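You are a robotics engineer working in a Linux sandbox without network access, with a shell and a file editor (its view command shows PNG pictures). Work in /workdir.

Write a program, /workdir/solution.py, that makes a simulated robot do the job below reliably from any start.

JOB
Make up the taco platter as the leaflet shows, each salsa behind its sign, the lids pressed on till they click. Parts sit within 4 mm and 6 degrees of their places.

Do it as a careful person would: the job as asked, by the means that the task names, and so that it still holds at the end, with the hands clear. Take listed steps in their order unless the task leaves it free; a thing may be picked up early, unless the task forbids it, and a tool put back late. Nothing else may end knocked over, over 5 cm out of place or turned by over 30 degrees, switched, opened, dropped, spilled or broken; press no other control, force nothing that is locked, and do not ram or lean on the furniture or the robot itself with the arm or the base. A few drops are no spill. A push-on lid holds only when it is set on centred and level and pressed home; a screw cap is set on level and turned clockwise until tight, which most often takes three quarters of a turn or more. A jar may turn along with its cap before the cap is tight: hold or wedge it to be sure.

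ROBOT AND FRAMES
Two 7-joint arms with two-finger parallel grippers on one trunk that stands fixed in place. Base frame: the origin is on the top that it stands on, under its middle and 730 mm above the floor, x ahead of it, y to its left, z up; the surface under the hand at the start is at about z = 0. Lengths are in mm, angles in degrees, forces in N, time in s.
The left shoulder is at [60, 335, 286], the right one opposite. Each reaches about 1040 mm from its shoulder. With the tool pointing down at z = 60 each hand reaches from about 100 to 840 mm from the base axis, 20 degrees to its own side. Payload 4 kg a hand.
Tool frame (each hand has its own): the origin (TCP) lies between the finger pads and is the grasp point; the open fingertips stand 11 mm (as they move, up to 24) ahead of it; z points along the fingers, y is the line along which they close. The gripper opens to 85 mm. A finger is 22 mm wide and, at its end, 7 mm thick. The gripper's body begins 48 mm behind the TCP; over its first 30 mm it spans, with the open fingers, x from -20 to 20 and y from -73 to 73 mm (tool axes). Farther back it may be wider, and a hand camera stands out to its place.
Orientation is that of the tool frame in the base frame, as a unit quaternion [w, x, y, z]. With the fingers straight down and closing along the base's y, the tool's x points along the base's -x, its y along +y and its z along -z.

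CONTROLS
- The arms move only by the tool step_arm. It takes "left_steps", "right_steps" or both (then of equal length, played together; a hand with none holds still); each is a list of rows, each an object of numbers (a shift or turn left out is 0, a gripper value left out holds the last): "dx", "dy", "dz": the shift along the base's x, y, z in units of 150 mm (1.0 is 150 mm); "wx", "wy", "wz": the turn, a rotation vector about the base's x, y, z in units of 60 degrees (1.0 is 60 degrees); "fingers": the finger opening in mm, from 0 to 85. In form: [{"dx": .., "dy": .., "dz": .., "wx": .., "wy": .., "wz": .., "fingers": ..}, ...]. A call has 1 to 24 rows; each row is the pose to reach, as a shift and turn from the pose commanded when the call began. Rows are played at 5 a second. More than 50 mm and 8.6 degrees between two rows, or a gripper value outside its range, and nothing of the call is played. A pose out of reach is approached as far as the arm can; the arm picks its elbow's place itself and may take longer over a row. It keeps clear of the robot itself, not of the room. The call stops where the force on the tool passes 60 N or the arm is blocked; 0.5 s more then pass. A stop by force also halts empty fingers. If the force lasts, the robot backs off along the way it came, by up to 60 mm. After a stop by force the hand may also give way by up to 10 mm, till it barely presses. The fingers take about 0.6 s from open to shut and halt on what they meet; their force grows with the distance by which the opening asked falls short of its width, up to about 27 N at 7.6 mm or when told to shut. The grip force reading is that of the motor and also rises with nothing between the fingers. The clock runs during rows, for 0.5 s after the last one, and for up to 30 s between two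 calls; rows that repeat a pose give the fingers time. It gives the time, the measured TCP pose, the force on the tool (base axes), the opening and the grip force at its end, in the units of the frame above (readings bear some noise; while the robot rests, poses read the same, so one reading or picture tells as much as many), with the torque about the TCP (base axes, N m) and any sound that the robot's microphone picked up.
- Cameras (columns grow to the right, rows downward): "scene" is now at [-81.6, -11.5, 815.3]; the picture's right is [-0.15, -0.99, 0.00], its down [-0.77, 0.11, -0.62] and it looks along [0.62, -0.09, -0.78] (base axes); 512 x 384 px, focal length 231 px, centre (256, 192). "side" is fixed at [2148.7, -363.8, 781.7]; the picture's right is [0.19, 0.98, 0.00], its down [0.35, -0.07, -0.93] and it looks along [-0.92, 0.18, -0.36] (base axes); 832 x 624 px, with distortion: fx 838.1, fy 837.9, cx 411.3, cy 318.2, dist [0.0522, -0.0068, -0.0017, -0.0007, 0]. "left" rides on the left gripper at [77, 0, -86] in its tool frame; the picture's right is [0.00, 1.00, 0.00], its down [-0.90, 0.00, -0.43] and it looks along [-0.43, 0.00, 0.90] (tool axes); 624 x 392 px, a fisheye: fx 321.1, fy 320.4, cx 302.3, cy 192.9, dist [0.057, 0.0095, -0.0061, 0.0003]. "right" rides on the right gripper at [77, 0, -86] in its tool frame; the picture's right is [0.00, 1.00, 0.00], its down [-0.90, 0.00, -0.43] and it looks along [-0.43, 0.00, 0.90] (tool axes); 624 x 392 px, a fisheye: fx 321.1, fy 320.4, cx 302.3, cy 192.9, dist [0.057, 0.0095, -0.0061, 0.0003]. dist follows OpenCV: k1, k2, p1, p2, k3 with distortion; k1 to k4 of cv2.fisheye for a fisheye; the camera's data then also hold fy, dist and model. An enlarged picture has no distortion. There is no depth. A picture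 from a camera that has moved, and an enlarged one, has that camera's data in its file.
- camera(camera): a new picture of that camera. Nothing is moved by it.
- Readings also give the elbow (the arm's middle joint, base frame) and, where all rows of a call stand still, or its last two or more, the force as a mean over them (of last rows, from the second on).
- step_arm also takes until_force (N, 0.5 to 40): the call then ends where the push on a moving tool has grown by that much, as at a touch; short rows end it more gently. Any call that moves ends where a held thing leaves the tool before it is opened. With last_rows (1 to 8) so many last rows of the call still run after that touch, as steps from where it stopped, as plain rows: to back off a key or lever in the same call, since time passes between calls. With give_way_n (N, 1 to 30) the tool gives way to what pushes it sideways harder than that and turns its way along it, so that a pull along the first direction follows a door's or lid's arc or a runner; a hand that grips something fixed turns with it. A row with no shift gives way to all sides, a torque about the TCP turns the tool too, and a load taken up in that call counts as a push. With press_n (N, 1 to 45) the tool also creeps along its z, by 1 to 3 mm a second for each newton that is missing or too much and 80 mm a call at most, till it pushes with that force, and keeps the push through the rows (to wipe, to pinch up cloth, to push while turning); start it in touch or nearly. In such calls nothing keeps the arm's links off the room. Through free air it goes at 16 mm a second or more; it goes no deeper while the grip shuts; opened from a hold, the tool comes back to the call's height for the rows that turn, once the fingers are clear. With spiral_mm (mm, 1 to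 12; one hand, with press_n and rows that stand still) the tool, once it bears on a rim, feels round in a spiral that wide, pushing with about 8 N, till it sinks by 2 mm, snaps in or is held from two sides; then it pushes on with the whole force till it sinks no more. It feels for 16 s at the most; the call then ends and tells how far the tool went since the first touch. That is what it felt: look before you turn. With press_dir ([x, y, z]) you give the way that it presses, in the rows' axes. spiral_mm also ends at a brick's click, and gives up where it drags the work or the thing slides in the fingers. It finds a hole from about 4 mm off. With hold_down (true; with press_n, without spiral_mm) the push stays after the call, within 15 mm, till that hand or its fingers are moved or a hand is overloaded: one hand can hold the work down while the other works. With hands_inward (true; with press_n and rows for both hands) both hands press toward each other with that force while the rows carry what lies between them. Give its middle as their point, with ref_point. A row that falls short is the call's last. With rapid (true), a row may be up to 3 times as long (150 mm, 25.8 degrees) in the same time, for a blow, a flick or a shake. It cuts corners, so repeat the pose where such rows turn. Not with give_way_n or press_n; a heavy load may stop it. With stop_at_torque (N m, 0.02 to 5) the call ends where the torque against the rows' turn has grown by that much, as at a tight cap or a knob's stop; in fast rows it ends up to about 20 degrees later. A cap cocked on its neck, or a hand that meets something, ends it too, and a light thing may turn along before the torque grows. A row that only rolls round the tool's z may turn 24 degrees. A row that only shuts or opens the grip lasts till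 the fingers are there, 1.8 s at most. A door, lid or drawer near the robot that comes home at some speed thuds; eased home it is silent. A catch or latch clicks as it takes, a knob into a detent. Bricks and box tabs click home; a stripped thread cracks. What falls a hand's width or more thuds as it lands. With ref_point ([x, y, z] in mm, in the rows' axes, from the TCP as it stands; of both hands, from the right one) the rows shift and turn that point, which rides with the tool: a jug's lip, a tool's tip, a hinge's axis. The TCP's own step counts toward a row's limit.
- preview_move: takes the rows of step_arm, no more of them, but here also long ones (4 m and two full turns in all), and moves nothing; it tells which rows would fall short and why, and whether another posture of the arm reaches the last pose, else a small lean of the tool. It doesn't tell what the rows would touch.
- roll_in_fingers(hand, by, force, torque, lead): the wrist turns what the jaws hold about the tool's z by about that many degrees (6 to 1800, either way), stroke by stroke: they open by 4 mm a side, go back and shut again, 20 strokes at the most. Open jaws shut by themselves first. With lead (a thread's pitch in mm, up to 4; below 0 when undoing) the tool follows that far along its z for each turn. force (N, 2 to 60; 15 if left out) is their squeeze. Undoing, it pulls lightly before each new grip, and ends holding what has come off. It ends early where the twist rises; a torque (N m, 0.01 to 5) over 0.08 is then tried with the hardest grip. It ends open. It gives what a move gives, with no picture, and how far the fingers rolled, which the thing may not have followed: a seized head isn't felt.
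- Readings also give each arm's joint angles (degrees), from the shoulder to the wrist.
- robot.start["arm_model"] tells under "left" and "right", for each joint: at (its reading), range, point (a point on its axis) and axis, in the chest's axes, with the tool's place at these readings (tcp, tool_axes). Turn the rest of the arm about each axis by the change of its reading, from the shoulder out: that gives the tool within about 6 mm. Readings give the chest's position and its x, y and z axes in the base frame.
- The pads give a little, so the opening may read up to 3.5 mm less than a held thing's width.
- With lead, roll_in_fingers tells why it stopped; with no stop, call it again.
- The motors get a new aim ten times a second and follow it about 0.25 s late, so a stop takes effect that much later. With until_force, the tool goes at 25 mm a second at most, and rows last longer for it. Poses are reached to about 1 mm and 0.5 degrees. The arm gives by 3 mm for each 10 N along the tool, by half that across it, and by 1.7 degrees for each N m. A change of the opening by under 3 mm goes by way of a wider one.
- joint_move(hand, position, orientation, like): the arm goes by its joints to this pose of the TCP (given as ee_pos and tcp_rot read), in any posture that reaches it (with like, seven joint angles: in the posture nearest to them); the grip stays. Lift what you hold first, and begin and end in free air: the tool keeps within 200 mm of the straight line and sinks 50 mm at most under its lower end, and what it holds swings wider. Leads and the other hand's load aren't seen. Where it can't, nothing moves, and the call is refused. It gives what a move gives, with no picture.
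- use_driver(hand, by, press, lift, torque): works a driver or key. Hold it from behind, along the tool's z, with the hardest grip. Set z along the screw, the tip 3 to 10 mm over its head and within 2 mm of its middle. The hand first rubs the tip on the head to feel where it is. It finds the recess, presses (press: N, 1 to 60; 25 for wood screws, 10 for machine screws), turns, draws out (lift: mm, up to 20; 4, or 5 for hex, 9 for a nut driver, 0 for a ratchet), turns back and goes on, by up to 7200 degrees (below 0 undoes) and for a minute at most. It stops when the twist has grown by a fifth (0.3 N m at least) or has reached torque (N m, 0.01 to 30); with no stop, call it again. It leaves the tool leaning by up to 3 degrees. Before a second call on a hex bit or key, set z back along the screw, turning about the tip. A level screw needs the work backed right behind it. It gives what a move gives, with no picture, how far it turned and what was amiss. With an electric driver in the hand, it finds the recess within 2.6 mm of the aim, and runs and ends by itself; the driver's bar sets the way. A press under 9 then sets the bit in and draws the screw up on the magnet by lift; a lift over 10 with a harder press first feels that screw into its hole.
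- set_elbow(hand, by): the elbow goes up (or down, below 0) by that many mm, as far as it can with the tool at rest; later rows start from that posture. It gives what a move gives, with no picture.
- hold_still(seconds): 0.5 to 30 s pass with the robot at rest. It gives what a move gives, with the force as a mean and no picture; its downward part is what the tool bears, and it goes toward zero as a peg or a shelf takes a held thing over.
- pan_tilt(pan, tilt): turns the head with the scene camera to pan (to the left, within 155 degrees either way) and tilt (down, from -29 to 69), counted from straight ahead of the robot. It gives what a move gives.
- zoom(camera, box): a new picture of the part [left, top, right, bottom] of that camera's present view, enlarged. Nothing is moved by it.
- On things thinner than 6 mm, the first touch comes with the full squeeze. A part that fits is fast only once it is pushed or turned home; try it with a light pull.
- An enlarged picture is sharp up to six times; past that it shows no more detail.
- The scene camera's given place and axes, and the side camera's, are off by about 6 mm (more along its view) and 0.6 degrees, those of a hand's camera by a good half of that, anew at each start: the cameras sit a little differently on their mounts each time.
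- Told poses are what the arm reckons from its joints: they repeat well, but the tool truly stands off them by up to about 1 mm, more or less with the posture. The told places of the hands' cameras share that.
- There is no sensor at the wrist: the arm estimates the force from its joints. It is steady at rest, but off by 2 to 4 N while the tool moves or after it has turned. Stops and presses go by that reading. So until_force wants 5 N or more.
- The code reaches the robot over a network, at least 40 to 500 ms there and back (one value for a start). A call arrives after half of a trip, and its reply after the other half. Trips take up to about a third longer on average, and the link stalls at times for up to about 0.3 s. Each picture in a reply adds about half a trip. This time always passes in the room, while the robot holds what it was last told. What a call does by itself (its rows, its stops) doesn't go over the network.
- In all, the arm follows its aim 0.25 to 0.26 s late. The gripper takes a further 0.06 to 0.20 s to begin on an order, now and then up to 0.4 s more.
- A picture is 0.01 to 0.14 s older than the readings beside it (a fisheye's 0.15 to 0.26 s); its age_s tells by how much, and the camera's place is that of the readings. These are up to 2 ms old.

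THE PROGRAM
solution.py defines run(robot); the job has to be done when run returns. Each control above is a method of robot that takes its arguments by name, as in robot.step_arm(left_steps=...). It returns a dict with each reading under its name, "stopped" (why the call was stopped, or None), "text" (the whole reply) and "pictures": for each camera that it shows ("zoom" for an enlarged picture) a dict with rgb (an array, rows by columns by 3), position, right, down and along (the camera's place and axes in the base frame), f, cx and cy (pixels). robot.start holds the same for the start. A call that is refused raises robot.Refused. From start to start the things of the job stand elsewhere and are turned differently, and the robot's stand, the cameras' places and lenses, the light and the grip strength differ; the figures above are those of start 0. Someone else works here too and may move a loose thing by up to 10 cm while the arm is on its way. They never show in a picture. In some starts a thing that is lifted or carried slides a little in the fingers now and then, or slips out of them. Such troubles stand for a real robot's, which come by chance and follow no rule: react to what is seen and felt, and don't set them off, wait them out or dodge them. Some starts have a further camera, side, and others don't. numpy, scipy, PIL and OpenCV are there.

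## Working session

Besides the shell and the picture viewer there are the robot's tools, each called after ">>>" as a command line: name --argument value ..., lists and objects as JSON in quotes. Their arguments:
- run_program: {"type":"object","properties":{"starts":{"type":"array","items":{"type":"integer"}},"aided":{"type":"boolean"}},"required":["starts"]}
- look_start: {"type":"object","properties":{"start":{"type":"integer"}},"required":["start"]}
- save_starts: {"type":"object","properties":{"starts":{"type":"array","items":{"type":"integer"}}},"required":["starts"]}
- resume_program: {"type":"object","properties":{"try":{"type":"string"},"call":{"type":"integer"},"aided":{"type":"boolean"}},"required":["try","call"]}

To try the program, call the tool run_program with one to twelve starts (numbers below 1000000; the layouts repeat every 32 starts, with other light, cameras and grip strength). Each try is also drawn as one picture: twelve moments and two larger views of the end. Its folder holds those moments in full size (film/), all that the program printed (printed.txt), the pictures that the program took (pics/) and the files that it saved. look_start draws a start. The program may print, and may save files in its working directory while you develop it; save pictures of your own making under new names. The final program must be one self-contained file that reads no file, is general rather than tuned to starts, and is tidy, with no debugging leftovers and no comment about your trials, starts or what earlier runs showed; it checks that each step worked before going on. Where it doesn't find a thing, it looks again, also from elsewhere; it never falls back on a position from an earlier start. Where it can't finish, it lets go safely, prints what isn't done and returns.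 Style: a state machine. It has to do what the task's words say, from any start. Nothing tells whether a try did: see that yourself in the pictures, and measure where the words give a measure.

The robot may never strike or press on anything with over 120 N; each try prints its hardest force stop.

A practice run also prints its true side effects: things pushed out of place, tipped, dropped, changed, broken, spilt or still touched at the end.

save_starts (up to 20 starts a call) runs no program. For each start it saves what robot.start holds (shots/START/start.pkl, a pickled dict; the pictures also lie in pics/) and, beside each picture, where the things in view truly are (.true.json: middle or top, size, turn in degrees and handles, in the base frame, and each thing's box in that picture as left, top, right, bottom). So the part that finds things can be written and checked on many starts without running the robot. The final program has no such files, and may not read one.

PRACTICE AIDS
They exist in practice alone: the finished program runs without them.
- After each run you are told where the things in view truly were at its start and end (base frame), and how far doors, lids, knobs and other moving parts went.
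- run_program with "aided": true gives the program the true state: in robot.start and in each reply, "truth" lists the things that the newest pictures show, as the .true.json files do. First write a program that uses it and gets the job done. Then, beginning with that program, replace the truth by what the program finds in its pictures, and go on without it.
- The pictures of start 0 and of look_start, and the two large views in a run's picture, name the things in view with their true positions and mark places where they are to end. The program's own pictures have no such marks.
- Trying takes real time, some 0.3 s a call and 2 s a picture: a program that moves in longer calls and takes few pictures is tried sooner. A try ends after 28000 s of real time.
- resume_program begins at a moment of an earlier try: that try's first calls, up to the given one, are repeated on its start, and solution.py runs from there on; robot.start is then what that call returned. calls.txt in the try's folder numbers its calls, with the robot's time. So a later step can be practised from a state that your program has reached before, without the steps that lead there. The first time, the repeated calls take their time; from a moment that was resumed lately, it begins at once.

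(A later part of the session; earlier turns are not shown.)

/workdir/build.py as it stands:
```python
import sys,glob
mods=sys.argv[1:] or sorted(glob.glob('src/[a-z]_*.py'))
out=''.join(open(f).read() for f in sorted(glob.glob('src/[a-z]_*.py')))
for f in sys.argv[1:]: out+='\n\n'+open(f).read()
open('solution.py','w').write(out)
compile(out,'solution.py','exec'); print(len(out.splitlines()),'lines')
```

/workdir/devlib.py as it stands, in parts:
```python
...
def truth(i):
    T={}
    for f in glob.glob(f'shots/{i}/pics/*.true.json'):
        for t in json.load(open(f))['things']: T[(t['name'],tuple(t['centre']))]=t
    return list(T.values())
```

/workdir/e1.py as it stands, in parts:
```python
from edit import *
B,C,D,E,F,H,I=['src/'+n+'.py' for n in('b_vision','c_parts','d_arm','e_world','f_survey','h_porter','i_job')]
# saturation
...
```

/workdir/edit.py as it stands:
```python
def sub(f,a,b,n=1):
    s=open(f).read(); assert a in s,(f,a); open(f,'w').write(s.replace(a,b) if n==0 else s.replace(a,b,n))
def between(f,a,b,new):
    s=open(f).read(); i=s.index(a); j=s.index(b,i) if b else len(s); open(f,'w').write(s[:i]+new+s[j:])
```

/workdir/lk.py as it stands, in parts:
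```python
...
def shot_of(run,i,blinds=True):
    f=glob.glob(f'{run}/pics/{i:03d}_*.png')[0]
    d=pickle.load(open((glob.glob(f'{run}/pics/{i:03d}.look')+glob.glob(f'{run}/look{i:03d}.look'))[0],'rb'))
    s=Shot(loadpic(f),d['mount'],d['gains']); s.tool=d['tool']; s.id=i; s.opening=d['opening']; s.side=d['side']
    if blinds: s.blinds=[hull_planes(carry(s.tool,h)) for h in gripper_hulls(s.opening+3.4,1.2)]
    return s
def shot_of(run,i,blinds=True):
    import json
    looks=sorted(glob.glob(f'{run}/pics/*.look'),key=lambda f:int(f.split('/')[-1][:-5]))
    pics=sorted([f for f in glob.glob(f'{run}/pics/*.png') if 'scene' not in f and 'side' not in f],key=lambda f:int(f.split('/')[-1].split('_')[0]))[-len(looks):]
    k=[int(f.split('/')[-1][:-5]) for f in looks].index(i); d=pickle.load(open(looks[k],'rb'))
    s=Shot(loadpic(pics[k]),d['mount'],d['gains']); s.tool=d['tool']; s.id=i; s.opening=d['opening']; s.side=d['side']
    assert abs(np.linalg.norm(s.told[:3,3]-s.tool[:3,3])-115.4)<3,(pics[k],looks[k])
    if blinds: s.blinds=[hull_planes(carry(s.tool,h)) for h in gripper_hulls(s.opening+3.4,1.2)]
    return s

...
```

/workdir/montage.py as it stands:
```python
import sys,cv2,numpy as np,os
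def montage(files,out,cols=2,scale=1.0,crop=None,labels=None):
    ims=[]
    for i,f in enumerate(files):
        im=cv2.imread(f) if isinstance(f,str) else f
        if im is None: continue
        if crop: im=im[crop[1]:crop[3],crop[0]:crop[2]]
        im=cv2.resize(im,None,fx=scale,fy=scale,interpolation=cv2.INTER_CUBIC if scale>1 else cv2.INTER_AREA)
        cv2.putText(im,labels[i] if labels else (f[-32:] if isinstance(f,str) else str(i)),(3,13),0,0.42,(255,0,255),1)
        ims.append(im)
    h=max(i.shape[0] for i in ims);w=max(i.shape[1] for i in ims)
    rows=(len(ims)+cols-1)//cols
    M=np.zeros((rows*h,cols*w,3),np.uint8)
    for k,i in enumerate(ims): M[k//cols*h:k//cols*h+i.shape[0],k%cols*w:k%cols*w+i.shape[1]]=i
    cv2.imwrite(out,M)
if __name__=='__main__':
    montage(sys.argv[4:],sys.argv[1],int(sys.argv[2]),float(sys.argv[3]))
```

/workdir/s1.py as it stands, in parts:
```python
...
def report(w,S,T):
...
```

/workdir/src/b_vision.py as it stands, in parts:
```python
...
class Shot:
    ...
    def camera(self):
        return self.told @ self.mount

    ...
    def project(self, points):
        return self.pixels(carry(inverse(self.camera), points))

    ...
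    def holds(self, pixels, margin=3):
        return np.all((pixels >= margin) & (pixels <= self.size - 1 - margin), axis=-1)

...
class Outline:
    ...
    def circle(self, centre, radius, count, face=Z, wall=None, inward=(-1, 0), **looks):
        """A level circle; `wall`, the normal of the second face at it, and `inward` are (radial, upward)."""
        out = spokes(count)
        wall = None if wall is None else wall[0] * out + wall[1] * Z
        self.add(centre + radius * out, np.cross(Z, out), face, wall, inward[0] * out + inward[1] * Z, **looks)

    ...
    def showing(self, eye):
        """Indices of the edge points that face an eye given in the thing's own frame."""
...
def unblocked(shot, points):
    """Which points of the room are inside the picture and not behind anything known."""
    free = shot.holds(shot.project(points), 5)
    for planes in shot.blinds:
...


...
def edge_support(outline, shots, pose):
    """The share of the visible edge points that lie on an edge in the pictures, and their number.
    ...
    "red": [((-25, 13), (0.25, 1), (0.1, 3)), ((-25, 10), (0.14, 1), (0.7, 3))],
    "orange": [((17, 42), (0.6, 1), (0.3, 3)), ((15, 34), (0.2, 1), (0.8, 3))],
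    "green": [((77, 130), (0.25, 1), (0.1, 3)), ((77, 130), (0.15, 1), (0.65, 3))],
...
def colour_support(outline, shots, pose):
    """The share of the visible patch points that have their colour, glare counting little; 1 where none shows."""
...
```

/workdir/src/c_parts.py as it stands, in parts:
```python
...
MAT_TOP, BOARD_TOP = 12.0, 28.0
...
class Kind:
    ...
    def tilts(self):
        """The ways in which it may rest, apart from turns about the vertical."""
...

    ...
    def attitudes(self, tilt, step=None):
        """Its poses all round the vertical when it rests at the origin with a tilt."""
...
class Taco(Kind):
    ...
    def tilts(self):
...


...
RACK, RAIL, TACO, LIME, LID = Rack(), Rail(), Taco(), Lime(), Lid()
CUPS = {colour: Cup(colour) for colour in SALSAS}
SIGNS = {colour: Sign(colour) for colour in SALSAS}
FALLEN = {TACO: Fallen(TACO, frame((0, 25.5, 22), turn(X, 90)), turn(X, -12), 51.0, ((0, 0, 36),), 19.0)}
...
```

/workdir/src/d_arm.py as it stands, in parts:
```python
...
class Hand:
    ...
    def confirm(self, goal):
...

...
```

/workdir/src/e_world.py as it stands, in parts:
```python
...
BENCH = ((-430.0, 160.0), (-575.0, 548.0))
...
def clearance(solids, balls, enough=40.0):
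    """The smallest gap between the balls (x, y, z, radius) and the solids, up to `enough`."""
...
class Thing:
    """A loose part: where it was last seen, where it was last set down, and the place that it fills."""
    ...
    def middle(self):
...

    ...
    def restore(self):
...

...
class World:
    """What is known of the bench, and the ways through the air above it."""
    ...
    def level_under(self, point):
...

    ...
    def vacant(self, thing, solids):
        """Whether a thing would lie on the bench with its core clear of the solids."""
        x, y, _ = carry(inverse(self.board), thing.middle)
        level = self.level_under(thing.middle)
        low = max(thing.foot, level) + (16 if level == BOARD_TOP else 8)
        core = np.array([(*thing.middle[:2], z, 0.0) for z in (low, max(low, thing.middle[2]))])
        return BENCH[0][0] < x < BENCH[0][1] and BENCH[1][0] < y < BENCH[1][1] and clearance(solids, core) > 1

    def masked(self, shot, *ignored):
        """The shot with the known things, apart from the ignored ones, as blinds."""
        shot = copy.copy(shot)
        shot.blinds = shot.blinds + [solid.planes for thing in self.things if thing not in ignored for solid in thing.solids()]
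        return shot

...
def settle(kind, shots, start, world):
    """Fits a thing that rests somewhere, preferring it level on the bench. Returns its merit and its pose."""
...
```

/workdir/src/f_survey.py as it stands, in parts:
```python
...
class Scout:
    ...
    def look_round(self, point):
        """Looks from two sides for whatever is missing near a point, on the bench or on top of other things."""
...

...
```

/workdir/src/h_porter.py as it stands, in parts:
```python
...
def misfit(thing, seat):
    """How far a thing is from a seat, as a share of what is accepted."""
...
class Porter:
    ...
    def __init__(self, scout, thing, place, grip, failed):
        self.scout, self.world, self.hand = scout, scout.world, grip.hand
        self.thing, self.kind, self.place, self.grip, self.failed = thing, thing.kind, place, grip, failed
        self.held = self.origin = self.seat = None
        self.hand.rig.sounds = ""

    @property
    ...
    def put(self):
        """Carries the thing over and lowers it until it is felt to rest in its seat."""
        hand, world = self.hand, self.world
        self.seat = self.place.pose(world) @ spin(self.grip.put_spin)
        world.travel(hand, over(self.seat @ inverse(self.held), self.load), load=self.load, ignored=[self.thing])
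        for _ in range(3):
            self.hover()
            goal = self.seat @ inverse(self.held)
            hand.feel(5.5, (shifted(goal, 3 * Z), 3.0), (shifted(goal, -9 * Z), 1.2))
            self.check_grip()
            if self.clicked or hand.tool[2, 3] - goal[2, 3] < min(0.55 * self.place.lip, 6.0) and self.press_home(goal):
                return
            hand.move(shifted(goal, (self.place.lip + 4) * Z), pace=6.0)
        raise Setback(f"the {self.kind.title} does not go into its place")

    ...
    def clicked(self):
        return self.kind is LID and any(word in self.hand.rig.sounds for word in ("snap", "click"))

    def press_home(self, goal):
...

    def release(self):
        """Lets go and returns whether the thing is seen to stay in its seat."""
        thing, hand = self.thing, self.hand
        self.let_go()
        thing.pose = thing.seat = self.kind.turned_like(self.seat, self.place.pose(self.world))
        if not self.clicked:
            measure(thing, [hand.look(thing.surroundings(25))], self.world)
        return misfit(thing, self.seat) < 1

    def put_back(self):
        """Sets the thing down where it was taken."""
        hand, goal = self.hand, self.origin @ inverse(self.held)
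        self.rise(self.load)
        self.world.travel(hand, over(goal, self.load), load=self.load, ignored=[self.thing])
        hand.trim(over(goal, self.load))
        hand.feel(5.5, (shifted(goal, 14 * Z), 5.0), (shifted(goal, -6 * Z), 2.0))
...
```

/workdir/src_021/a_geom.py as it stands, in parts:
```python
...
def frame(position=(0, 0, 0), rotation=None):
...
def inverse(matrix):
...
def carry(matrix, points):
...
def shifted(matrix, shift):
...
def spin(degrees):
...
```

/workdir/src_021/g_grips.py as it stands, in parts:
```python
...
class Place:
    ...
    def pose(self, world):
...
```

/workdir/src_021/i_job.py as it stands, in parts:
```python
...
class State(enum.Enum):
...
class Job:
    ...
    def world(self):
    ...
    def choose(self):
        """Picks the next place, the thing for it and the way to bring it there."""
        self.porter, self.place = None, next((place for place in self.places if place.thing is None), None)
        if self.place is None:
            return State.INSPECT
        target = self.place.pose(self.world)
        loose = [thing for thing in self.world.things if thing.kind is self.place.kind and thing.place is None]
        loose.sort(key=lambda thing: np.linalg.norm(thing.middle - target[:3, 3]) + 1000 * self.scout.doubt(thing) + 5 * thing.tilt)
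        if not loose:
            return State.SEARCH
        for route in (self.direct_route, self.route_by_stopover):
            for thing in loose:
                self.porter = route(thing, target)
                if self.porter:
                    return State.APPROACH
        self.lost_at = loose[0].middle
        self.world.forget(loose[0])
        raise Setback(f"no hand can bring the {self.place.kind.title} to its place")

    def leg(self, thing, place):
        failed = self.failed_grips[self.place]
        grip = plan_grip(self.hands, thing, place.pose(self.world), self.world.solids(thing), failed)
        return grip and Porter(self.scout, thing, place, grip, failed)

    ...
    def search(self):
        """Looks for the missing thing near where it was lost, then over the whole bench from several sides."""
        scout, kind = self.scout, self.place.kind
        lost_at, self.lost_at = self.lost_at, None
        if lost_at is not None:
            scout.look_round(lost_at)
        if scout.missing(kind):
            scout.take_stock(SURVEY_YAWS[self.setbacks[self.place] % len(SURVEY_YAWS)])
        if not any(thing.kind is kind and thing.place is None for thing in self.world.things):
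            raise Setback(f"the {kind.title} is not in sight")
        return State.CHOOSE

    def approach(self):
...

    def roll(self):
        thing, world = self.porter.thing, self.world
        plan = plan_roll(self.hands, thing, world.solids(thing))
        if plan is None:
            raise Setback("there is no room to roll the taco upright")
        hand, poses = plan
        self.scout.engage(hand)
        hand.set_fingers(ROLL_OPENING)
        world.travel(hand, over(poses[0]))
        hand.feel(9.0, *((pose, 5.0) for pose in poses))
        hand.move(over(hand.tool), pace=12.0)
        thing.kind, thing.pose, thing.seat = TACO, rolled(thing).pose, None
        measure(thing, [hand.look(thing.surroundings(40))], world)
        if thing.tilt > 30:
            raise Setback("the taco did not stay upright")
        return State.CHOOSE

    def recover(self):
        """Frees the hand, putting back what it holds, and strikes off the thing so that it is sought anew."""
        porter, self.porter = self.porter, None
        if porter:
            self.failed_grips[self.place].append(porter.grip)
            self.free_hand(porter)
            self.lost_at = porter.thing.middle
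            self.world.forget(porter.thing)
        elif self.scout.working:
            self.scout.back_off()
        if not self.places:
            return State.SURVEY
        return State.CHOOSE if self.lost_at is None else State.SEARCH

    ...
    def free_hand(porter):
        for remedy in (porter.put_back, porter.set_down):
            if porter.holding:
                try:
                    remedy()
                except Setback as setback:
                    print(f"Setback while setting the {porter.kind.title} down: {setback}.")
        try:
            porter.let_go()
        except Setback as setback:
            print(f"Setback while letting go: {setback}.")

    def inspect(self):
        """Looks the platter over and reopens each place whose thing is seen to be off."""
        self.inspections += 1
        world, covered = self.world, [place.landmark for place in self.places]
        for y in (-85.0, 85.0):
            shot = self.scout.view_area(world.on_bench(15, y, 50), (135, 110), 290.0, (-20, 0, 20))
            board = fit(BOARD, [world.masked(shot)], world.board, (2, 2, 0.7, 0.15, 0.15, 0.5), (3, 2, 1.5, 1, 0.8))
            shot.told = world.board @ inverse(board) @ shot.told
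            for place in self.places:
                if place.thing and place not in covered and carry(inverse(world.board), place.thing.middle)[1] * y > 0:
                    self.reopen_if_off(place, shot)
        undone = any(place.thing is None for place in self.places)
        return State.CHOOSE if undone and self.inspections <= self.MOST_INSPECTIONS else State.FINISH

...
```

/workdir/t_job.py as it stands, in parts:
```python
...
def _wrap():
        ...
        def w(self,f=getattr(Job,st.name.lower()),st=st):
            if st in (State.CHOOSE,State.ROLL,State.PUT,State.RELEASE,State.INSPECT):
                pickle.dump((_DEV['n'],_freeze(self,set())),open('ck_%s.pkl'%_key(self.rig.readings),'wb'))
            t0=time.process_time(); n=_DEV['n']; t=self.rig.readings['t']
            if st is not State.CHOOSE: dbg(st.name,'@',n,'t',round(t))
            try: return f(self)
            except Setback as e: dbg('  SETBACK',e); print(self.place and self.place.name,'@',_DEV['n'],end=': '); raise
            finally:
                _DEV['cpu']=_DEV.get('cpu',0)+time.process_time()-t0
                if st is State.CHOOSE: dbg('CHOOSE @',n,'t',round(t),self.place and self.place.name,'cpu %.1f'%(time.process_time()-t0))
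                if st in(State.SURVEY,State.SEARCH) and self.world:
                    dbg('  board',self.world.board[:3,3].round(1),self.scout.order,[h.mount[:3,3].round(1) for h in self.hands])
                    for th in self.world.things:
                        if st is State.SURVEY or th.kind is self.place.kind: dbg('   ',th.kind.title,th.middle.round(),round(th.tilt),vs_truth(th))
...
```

```bash
cd /workdir; cat > e2.py <<'E'
from edit import *
B,C,D,E,F,H,I=['src/'+n+'.py' for n in('b_vision','c_parts','d_arm','e_world','f_survey','h_porter','i_job')]
sub(H,'''        self.hand.rig.sounds = ""
''','')
sub(H,'''        self.seat = self.place.pose(world) @ spin(self.grip.put_spin)
''','''        self.seat, hand.rig.sounds = self.place.pose(world) @ spin(self.grip.put_spin), ""
''')
sub(H,'''        return self.kind is LID and any(word in self.hand.rig.sounds for word in ("snap", "click"))
''','''        """Whether a lid has been heard to snap onto its cup."""
        return self.kind is LID and self.seat is not None and any(word in self.hand.rig.sounds for word in ("snap", "click"))
''')
sub(I,'''        if not loose:
            return State.SEARCH
''','''        if not loose:
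            return State.SEARCH
        for thing in loose:
            if thing.kind is not LID and misfit(thing, target) < 1:
                return self.fill(thing)
''')
sub(I,'''    def leg(self''','''    def fill(self, thing):
        self.place.thing, thing.place = thing, self.place
        return State.CHOOSE

    def leg(self''')
sub(I,'''        if lost_at is not None:
            scout.look_round(lost_at)
''','''        if lost_at is not None:
            seated = Thing(kind, self.place.pose(self.world))
            seated.seat = seated.pose
            if np.linalg.norm(seated.middle - lost_at) < 60 and scout.confirm(seated):
                self.world.things.append(seated)
            else:
                scout.look_round(lost_at)
''')
between(I,'    def release(','    def roll(','''    def release(self):
        porter, thing = self.porter, self.porter.thing
        seated = porter.release()
        if porter.place is not self.place:
            if thing.kind is FALLEN[TACO]:
                return State.ROLL
            thing.restore()
            return State.CHOOSE
        if seated:
            return self.fill(thing)
        print(f"The {thing.kind.title} is off its place and is set anew.")
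        self.setbacks[self.place] += 1
        return State.CHOOSE if self.setbacks[self.place] <= self.MOST_SETBACKS else State.FINISH

''')
sub(I,'''        porter, self.porter = self.porter, None
        if porter:
''','''        porter, self.porter = self.porter, None
        if porter and porter.clicked:
            self.fill(porter.thing)
            self.free_hand(porter)
        elif porter:
''')
sub(I,'''            if porter.holding:
''','''            if porter.holding and not porter.clicked:
''')
sub(I,'''        """Looks the platter over and reopens each place whose thing is seen to be off."""''',
'''        """Looks the platter over and reopens each place whose thing is seen to be off. Clicked lids stay."""''')
sub(I,'''[place.landmark for place in self.places]
''','''[place.landmark for place in self.places]
        covered += [place for place in self.places if place.kind is LID]
''')
E
python e2.py; cat s1.py s3.py | head -70; ls runs
```

```text
# offline survey test on early runs
from geofit import *
from devlib import truth
import time
np.set_printoptions(suppress=True,precision=2,linewidth=200)
def load(run):
    st=pickle.load(open(run+'/state.pkl','rb')); L=pickle.load(open(run+'/looks.pkl','rb'))
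    pics=sorted([f for f in glob.glob(f'{run}/pics/*.png') if not f.split('/')[-1].startswith('000')])
    S=[]
    for f,l in list(zip(pics,L))[-6:]:
        s=Shot(loadpic(f),st['mount'][l['side']],st['gains'][l['side']]); s.tool=l['tool']; s.file=f
        s.blinds=[hull_planes(carry(s.tool,h)) for h in gripper_hulls(l['opening'],1.2)]; S.append(s)
    w=World(st['board']); w.leaflet=st['leaflet']; return w,S
def report(w,S,T):
    t0=time.time(); line=[]; plans=[Plan(s,w.on_bench(x,y,MAT_TOP),AREA_HALF+60,6) for s,(x,y) in zip(S,AREAS)]
    for k,n in KIT:
        found=detect(k,plans,w,n,w.solids())
        tr=[];fa=[];left=n
        for m,p in sorted(found,key=lambda f:-f[0]):
            th=Thing(k,p); mid=th.middle; t=min(T,key=lambda t:np.linalg.norm(mid-t['centre'])); d=mid-t['centre']
            ok=np.linalg.norm(d)<16 and (k.colour or '') in t['name'] and k.name in t['name'] or k is LID
            if not w.vacant(th,w.solids()): continue
            if left: w.things.append(th); left-=1; tr.append('%s%.2f'%('' if ok else 'WRONG',m)+('' if k is LID or np.linalg.norm(d)<4 else str(d.round(0))))
            else: fa.append('%.2f@%d,%d'%(m,mid[0],mid[1]))
        line.append('%s%s %s%s%s'%((k.colour or '')[:1],k.name,' '.join(tr),' MISS'*left,' (%s)'%' '.join(fa[:2]) if fa else ''))
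    print('  ',' | '.join(line),'time',round(time.time()-t0))
if __name__=='__main__':
    for r in ('007_start12','007_start20','007_start3','007_start30'):
        print(r); w,S=load('runs/'+r); report(w,S,truth(int(r.split('start')[1])))
from s1 import *
from montage import montage
ims=[]
for r,c in (('007_start20','red'),('007_start30','red'),('007_start30','green'),('007_start3','green')):
    w,S=load('runs/'+r); T=truth(int(r.split('start')[1])); k=CUPS[c]; t=[t for t in T if c in t['name'] and 'cup' in t['name']][0]; ctr=np.array(t['centre'])
    print({a:b for a,b in t.items() if a!='box'})
    for s,(x,y) in zip(S,AREAS):
        u=s.project(ctr)
        if not s.holds(u,10): continue
        best=max((settle(k,[s],shifted(a,ctr*[1,1,0]+(0,0,6)),w) for tl in k.tilts() for a in k.attitudes(tl,30)),key=lambda o:o[0])
        print(r,round(best[0],2),(Thing(k,best[1]).middle-ctr).round(),round(Thing(k,best[1]).tilt),edge_support(k.outline,[s],best[1]),colour_support(k.outline,[s],best[1]))
        M=np.float32([[4,0,180-4*u[0]],[0,4,180-4*u[1]]]); img=cv2.warpAffine(np.clip(s.rgb,0,255).astype(np.uint8)[:,:,::-1].copy(),M,(360,360),flags=cv2.INTER_CUBIC)
        i=k.outline.showing(carry(inverse(best[1]),s.camera[:3,3]))
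        for p in (s.project(carry(best[1],k.outline.point[i]))-u)*4+180: cv2.circle(img,tuple(int(v) for v in p),1,(255,0,255),-1)
        ims.append(img)
montage(ims,'view/a.png',4,1.0)
003_start1
004_start1
005_start29
006_start29
007_start12
007_start20
007_start3
007_start30
008_start2
009_start2
010_start2
011_start2
012_start2
013_start2
014_start2
015_start2
016_start2
017_start2
018_start33
018_start36
018_start37
018_start38
019_start37
020_start37
021_start33
021_start35
021_start36
021_start38
021_start44
021_start52
022_start38
```

```bash
cd /workdir; cat > s4.py <<'E'
from lk import *
from s1 import report
from devlib import truth
for R in sys.argv[1:]:
    ids=sorted(int(f.split('/')[-1][:-5]) for f in glob.glob(R+'/pics/*.look'))
    l=[l for l in open(R+'/dbg.txt') if l.startswith('  board')][0]
    w=World(frame([float(v) for v in l.split('[')[1].split(']')[0].split()])); w.leaflet=frame((0,0,-1000))
    S=[]; rest=[shot_of(R,i) for i in ids[8:22]]
    while rest[0].fisheye is not None: rest.pop(0)
    print(R); report(w,rest[:6],truth(int(R.split('start')[1])%32))
E
python s4.py runs/021_start*
```

```text
runs/021_start33Traceback (most recent call last):
  File "/workdir/s4.py", line 10, in <module>
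    print(R); report(w,rest[:6],truth(int(R.split('start')[1])%32))
              ~~~~~~^^^^^^^^^^^^^^^^^^^^^^^^^^^^^^^^^^^^^^^^^^^^^^^
  File "/workdir/s1.py", line 17, in report
    found=detect(k,plans,w,n,w.solids())
                             ~~~~~~~~^^
  File "/workdir/src/e_world.py", line 126, in solids
    return self.fixtures() + [solid for thing in self.things if thing not in ignored for solid in thing.solids()]
           ~~~~~~~~~~~~~^^
  File "/workdir/src/e_world.py", line 122, in fixtures
    solids.append(Solid.around(np.vstack([card, card * (1, 1, 0) - (0, 0, 5)]), -4.0))
                  ~~~~~~~~~~~~^^^^^^^^^^^^^^^^^^^^^^^^^^^^^^^^^^^^^^^^^^^^^^^^^^^^^^^
  File "/workdir/src/e_world.py", line 23, in around
    return cls(hull_planes(corners), corners, slack)
               ~~~~~~~~~~~^^^^^^^^^
  File "/workdir/src/b_vision.py", line 81, in hull_planes
    return np.unique(ConvexHull(points).equations.round(5), axis=0)
                     ~~~~~~~~~~^^^^^^^^
  File "scipy/spatial/_qhull.pyx", line 2492, in scipy.spatial._qhull.ConvexHull.__init__
  File "scipy/spatial/_qhull.pyx", line 356, in scipy.spatial._qhull._Qhull.__init__
scipy.spatial._qhull.QhullError: QH6013 qhull input error: input is less than 3-dimensional since all points have the same x coordinate    0

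While executing:  | qhull i Qt
Options selected for Qhull 2020.2.r 2020/08/31:
  run-id 1971304299  incidence  Qtriangulate  _pre-merge  _zero-centrum
  _max-width 1e+03  Error-roundoff 1e-12  _one-merge 7.3e-12
  _near-inside 3.6e-11  Visible-distance 2.1e-12  U-max-coplanar 2.1e-12
  Width-outside 4.1e-12  _wide-facet 1.2e-11  _maxoutside 8.3e-12
```

```bash
cd /workdir; sed -i 's/w.leaflet=frame((0,0,-1000))/w.leaflet=frame((-500,0,0),turn(Y,-30))/' s4.py; python s4.py runs/021_start*
```

```text
runs/021_start33
   rack 0.26 | rail 0.27 | taco 0.32 0.21 0.13 | lime 0.52 0.48 | lid 0.45 0.45 0.45 0.45 | rcup 0.54[-1. -3. -6.] | gcup 0.55 | ocup 0.52 | wcup 0.58 (0.05@796,485 0.05@796,-181) | rsign 0.51 | gsign 0.53 | osign 0.54 | wsign 0.54 time 18
runs/021_start35
   rack 0.32 | rail 0.30 | taco 0.35 0.28 0.25 | lime 0.52 0.48 | lid 0.45 0.45 0.45 0.45 | rcup 0.45 | gcup 0.49 | ocup 0.26 | wcup 0.60 (0.07@847,-229 0.02@847,-253) | rsign 0.52 | gsign 0.52 | osign  MISS | wsign 0.54 (0.33@726,-510 0.19@746,-503) time 17
runs/021_start36
   rack 0.29 | rail 0.30 | taco 0.43 0.34 0.33 | lime 0.53 0.46 | lid 0.45 0.44 0.44 0.44 | rcup 0.45 | gcup 0.51 | ocup 0.59 | wcup 0.33 (0.02@751,436 0.02@746,-293) | rsign 0.34 | gsign 0.45 | osign 0.52 | wsign 0.54 time 19
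runs/021_start38
   rack 0.36 (0.07@413,-387 0.02@358,-508) | rail 0.22 | taco 0.32 0.28 0.21 | lime 0.53 0.44 | lid 0.44 0.38 0.36 0.26 | rcup 0.36[ -2.  -2. -12.] | gcup 0.38 | ocup 0.57 | wcup 0.59 (0.06@752,-309 0.02@752,-271) | rsign 0.27 | gsign 0.38 (0.22@445,341) | osign 0.44 | wsign WRONG0.29[40. 18. -4.] (0.28@657,-509 0.20@527,338) time 16
runs/021_start44
   rack 0.25 | rail 0.17 | taco 0.52[5. 2. 6.] 0.28 0.18 | lime 0.48 0.37 | lid 0.45 0.45 0.45 0.45 | rcup 0.48[-4. -6. -9.] | gcup 0.28 (0.01@447,439) | ocup 0.18[ 4. -3.  7.] | wcup 0.59 (0.06@752,538 0.05@755,-132) | rsign 0.35 | gsign 0.41 | osign 0.49 | wsign 0.55 time 18
runs/021_start52
   rack 0.38 | rail 0.22 | taco 0.43 0.26 0.21 | lime 0.48 0.48 | lid 0.44 0.44 0.44 0.44 | rcup 0.58 | gcup 0.47 | ocup 0.43 | wcup WRONG0.15[ 19. -66.   4.] (0.06@753,-161 0.06@753,-140) | rsign 0.51 | gsign 0.46 | osign  MISS | wsign 0.54 (0.36@671,-303 0.33@691,-304) time 20
```

```bash
cd /workdir; cat > s5.py <<'E'
from lk import *
from montage import montage
from devlib import truth
ims=[]
for st,k,ctr in ((35,SIGNS['orange'],None),(52,SIGNS['orange'],None),(38,SIGNS['white'],None),(35,SIGNS['white'],(726,-510,30)),(52,SIGNS['white'],(671,-303,30)),(44,RAIL,None),(52,CUPS['white'],None),(44,CUPS['orange'],None)):
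    R='runs/021_start%d'%st; T=truth(st%32)
    ids=sorted(int(f.split('/')[-1][:-5]) for f in glob.glob(R+'/pics/*.look'))
    l=[l for l in open(R+'/dbg.txt') if l.startswith('  board')][0]
    w=World(frame([float(v) for v in l.split('[')[1].split(']')[0].split()]))
    rest=[shot_of(R,i) for i in ids[8:22]]
    while rest[0].fisheye is not None: rest.pop(0)
    t=[t for t in T if (k.colour or '') in t['name'] and k.name in t['name']][0]; ctr=np.array(ctr or t['centre'],float)
    for s in rest[:6]:
        u=s.project(ctr)
        if not s.holds(u,15) or not unblocked(s,ctr[None])[0]: continue
        best=max((settle(k,[s],shifted(a,ctr*[1,1,0]+(0,0,12)),w) for tl in k.tilts() for a in k.attitudes(tl,15)),key=lambda o:o[0])
        print(len(ims),R,k.title,round(best[0],2),(Thing(k,best[1]).middle-ctr).round(),round(Thing(k,best[1]).tilt),edge_support(k.outline,[s],best[1]),colour_support(k.outline,[s],best[1]))
        z=4 if k is not RAIL else 1
        M=np.float32([[z,0,170-z*u[0]],[0,z,170-z*u[1]]]); img=cv2.warpAffine(np.clip(s.rgb,0,255).astype(np.uint8)[:,:,::-1].copy(),M,(340,340),flags=cv2.INTER_CUBIC)
        i=k.outline.showing(carry(inverse(best[1]),s.camera[:3,3]))
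        for p in (s.project(carry(best[1],k.outline.point[i]))-u)*z+170: cv2.circle(img,tuple(int(v) for v in p),1,(255,0,255),-1)
        ims.append(img)
montage(ims,'view/a.png',4,1.0,labels=[str(i) for i in range(len(ims))])
E
python s5.py; grep -h "measure.* rail" runs/021_*/dbg.txt | cut -c1-90 | head -12
```

```text
0 runs/021_start35 orange sign -0.26 [1. 0. 0.] 0 (0.9852119014684765, 48) 0.16666666666666666
1 runs/021_start52 orange sign -0.03 [-1.  1.  0.] 0 (0.973683746674427, 48) 0.3333333333333333
2 runs/021_start38 white sign 0.17 [ 1. -1.  0.] 0 (0.6231649582520677, 48) 1.0
3 runs/021_start38 white sign 0.36 [ 3.  1. -0.] 0 (0.8084353567280704, 68) 0.9166666666666666
4 runs/021_start35 white sign 0.27 [-5. -1.  4.] 0 (0.7700229413016131, 48) 0.6666666666666666
5 runs/021_start52 white sign 0.36 [ 1. -1.  4.] 0 (0.8615420609638282, 48) 0.6666666666666666
6 runs/021_start44 rail 0.17 [ 1.  1. -0.] 0 (0.6157677700110021, 272) 1.0
7 runs/021_start44 rail 0.29 [ 0. -1. -1.] 0 (0.7414935963396244, 283) 1.0
8 runs/021_start52 white cup 0.11 [-0.  1.  1.] 17 (0.5471547277928857, 64) 1.0
9 runs/021_start44 orange cup 0.17 [ 5. -3.  9.] 83 (0.6082376172805365, 73) 0.75
  measure 67 rail [ 0.5 -1.   0.1  0.1  0.1  0.2] merit 0.30 | black salsa rail d=[-0.4 -0
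  measure 70 rail [ 0.2  0.1  0.3  0.1  0.  -0. ] merit 0.28 | black salsa rail d=[-0.2 -0
  measure 85 rail [ 0.7  0.3 -0.3 -0.1  0.1  0.1] merit 0.26 | black salsa rail d=[-0.5  0
  measure 75 rail [-0.5 -0.5 -0.   0.1  0.1 -0. ] merit 0.33 | black salsa rail d=[ 0.4  0
  measure 78 rail [ 0.2  0.  -0.   0.   0.   0. ] merit 0.29 | black salsa rail d=[ 0.6  0
  measure 93 rail [ 0.7 -0.1 -0.6 -0.   0.1  0. ] merit 0.21 | black salsa rail d=[ 1.1 -0
  measure 69 rail [ 1.3  0.7  0.2 -0.1  0.1 -0.1] merit 0.32 | black salsa rail d=[-0.6  0
  measure 72 rail [ 0.3 -0.1  0.3  0.  -0.   0. ] merit 0.29 | black salsa rail d=[-0.4  0
  measure 86 rail [ 0.2  1.  -0.4 -0.1  0.1 -0. ] merit 0.28 | black salsa rail d=[0.2 0.3
  measure 82 rail [ 0.3 -0.  -0.1 -0.2 -0.   0.2] merit 0.28 | black salsa rail d=[ 0.6  1
  measure 85 rail [-0.5 -0.2  0.1  0.  -0.  -0.1] merit 0.27 | black salsa rail d=[ 0.1  1
  measure 105 rail [ 0.4 -0.2 -0.3 -0.1 -0.   0.1] merit 0.30 | black salsa rail d=[-0.6  
```

View /workdir/view/a.png

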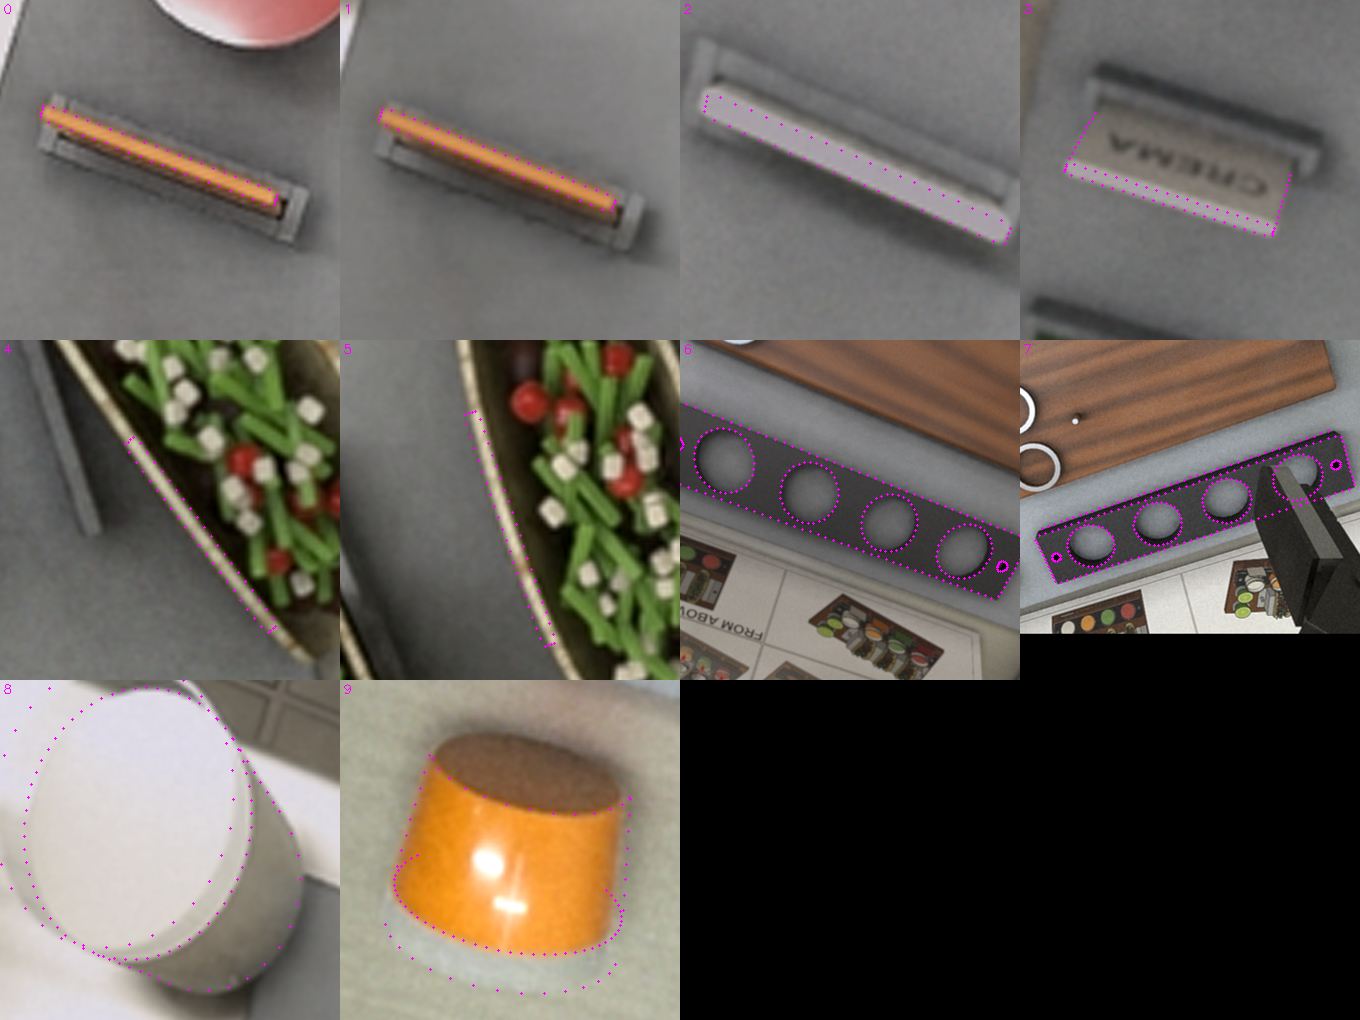

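```bash
cd /workdir; cat > e3.py <<'E'
from edit import *
B,C,D,E,F,H,I=['src/'+n+'.py' for n in('b_vision','c_parts','d_arm','e_world','f_survey','h_porter','i_job')]
sub(B,'''((15, 34), (0.2, 1), (0.8, 3))],''','''((22, 38), (0.38, 1), (0.62, 3)), ((15, 34), (0.2, 1), (0.8, 3))],''')
between(E,'        level = self.level_under(thing.middle)\n','    def masked','''        level = self.level_under(thing.middle)
        rise, berth = (16, 1) if level == BOARD_TOP else (12, 9)
        low = max(thing.foot, level) + rise
        core = np.array([(*thing.middle[:2], z, 0.0) for z in (low, max(low, thing.middle[2]))])
        return BENCH[0][0] < x < BENCH[0][1] and BENCH[1][0] < y < BENCH[1][1] and clearance(solids, core) > berth

''')
E
python e3.py; python s4.py runs/021_start{35,38,52} ; sed -i "s/\[h.mount\[:3,3\].round(1) for h in self.hands\]/[h.mount[:3,3].round(1) for h in self.hands],self.hands[1].offset/" t_job.py; python build.py harness.py t_job.py
```

```text
runs/021_start35
   rack 0.32 | rail 0.30 | taco 0.35 0.28 0.25 | lime 0.52 0.48 | lid 0.45 0.45 0.45 0.45 | rcup 0.45 | gcup 0.49 | ocup 0.26 | wcup 0.60 (0.02@856,263) | rsign 0.52 | gsign 0.52 | osign 0.54 | wsign 0.54 time 17
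runs/021_start38
   rack 0.36 (0.07@413,-387 0.02@358,-508) | rail 0.22 | taco 0.32 0.28 0.21 | lime 0.53 0.44 | lid 0.44 0.38 0.36 0.26 | rcup 0.36[ -2.  -2. -12.] | gcup 0.38 | ocup 0.57 | wcup 0.59 (0.06@752,-309 0.02@752,-271) | rsign 0.27 | gsign 0.38 | osign 0.47 | wsign 0.20 (0.03@737,-444) time 16
runs/021_start52
   rack 0.38 | rail 0.22 | taco 0.43 0.26 0.21 | lime 0.48 0.48 | lid 0.44 0.44 0.44 0.44 | rcup 0.58 | gcup 0.47 | ocup 0.43 | wcup WRONG0.15[ 19. -66.   4.] (0.06@753,-161 0.06@753,-140) | rsign 0.51 | gsign 0.46 | osign 0.52 | wsign 0.54 time 16
2305 lines
```

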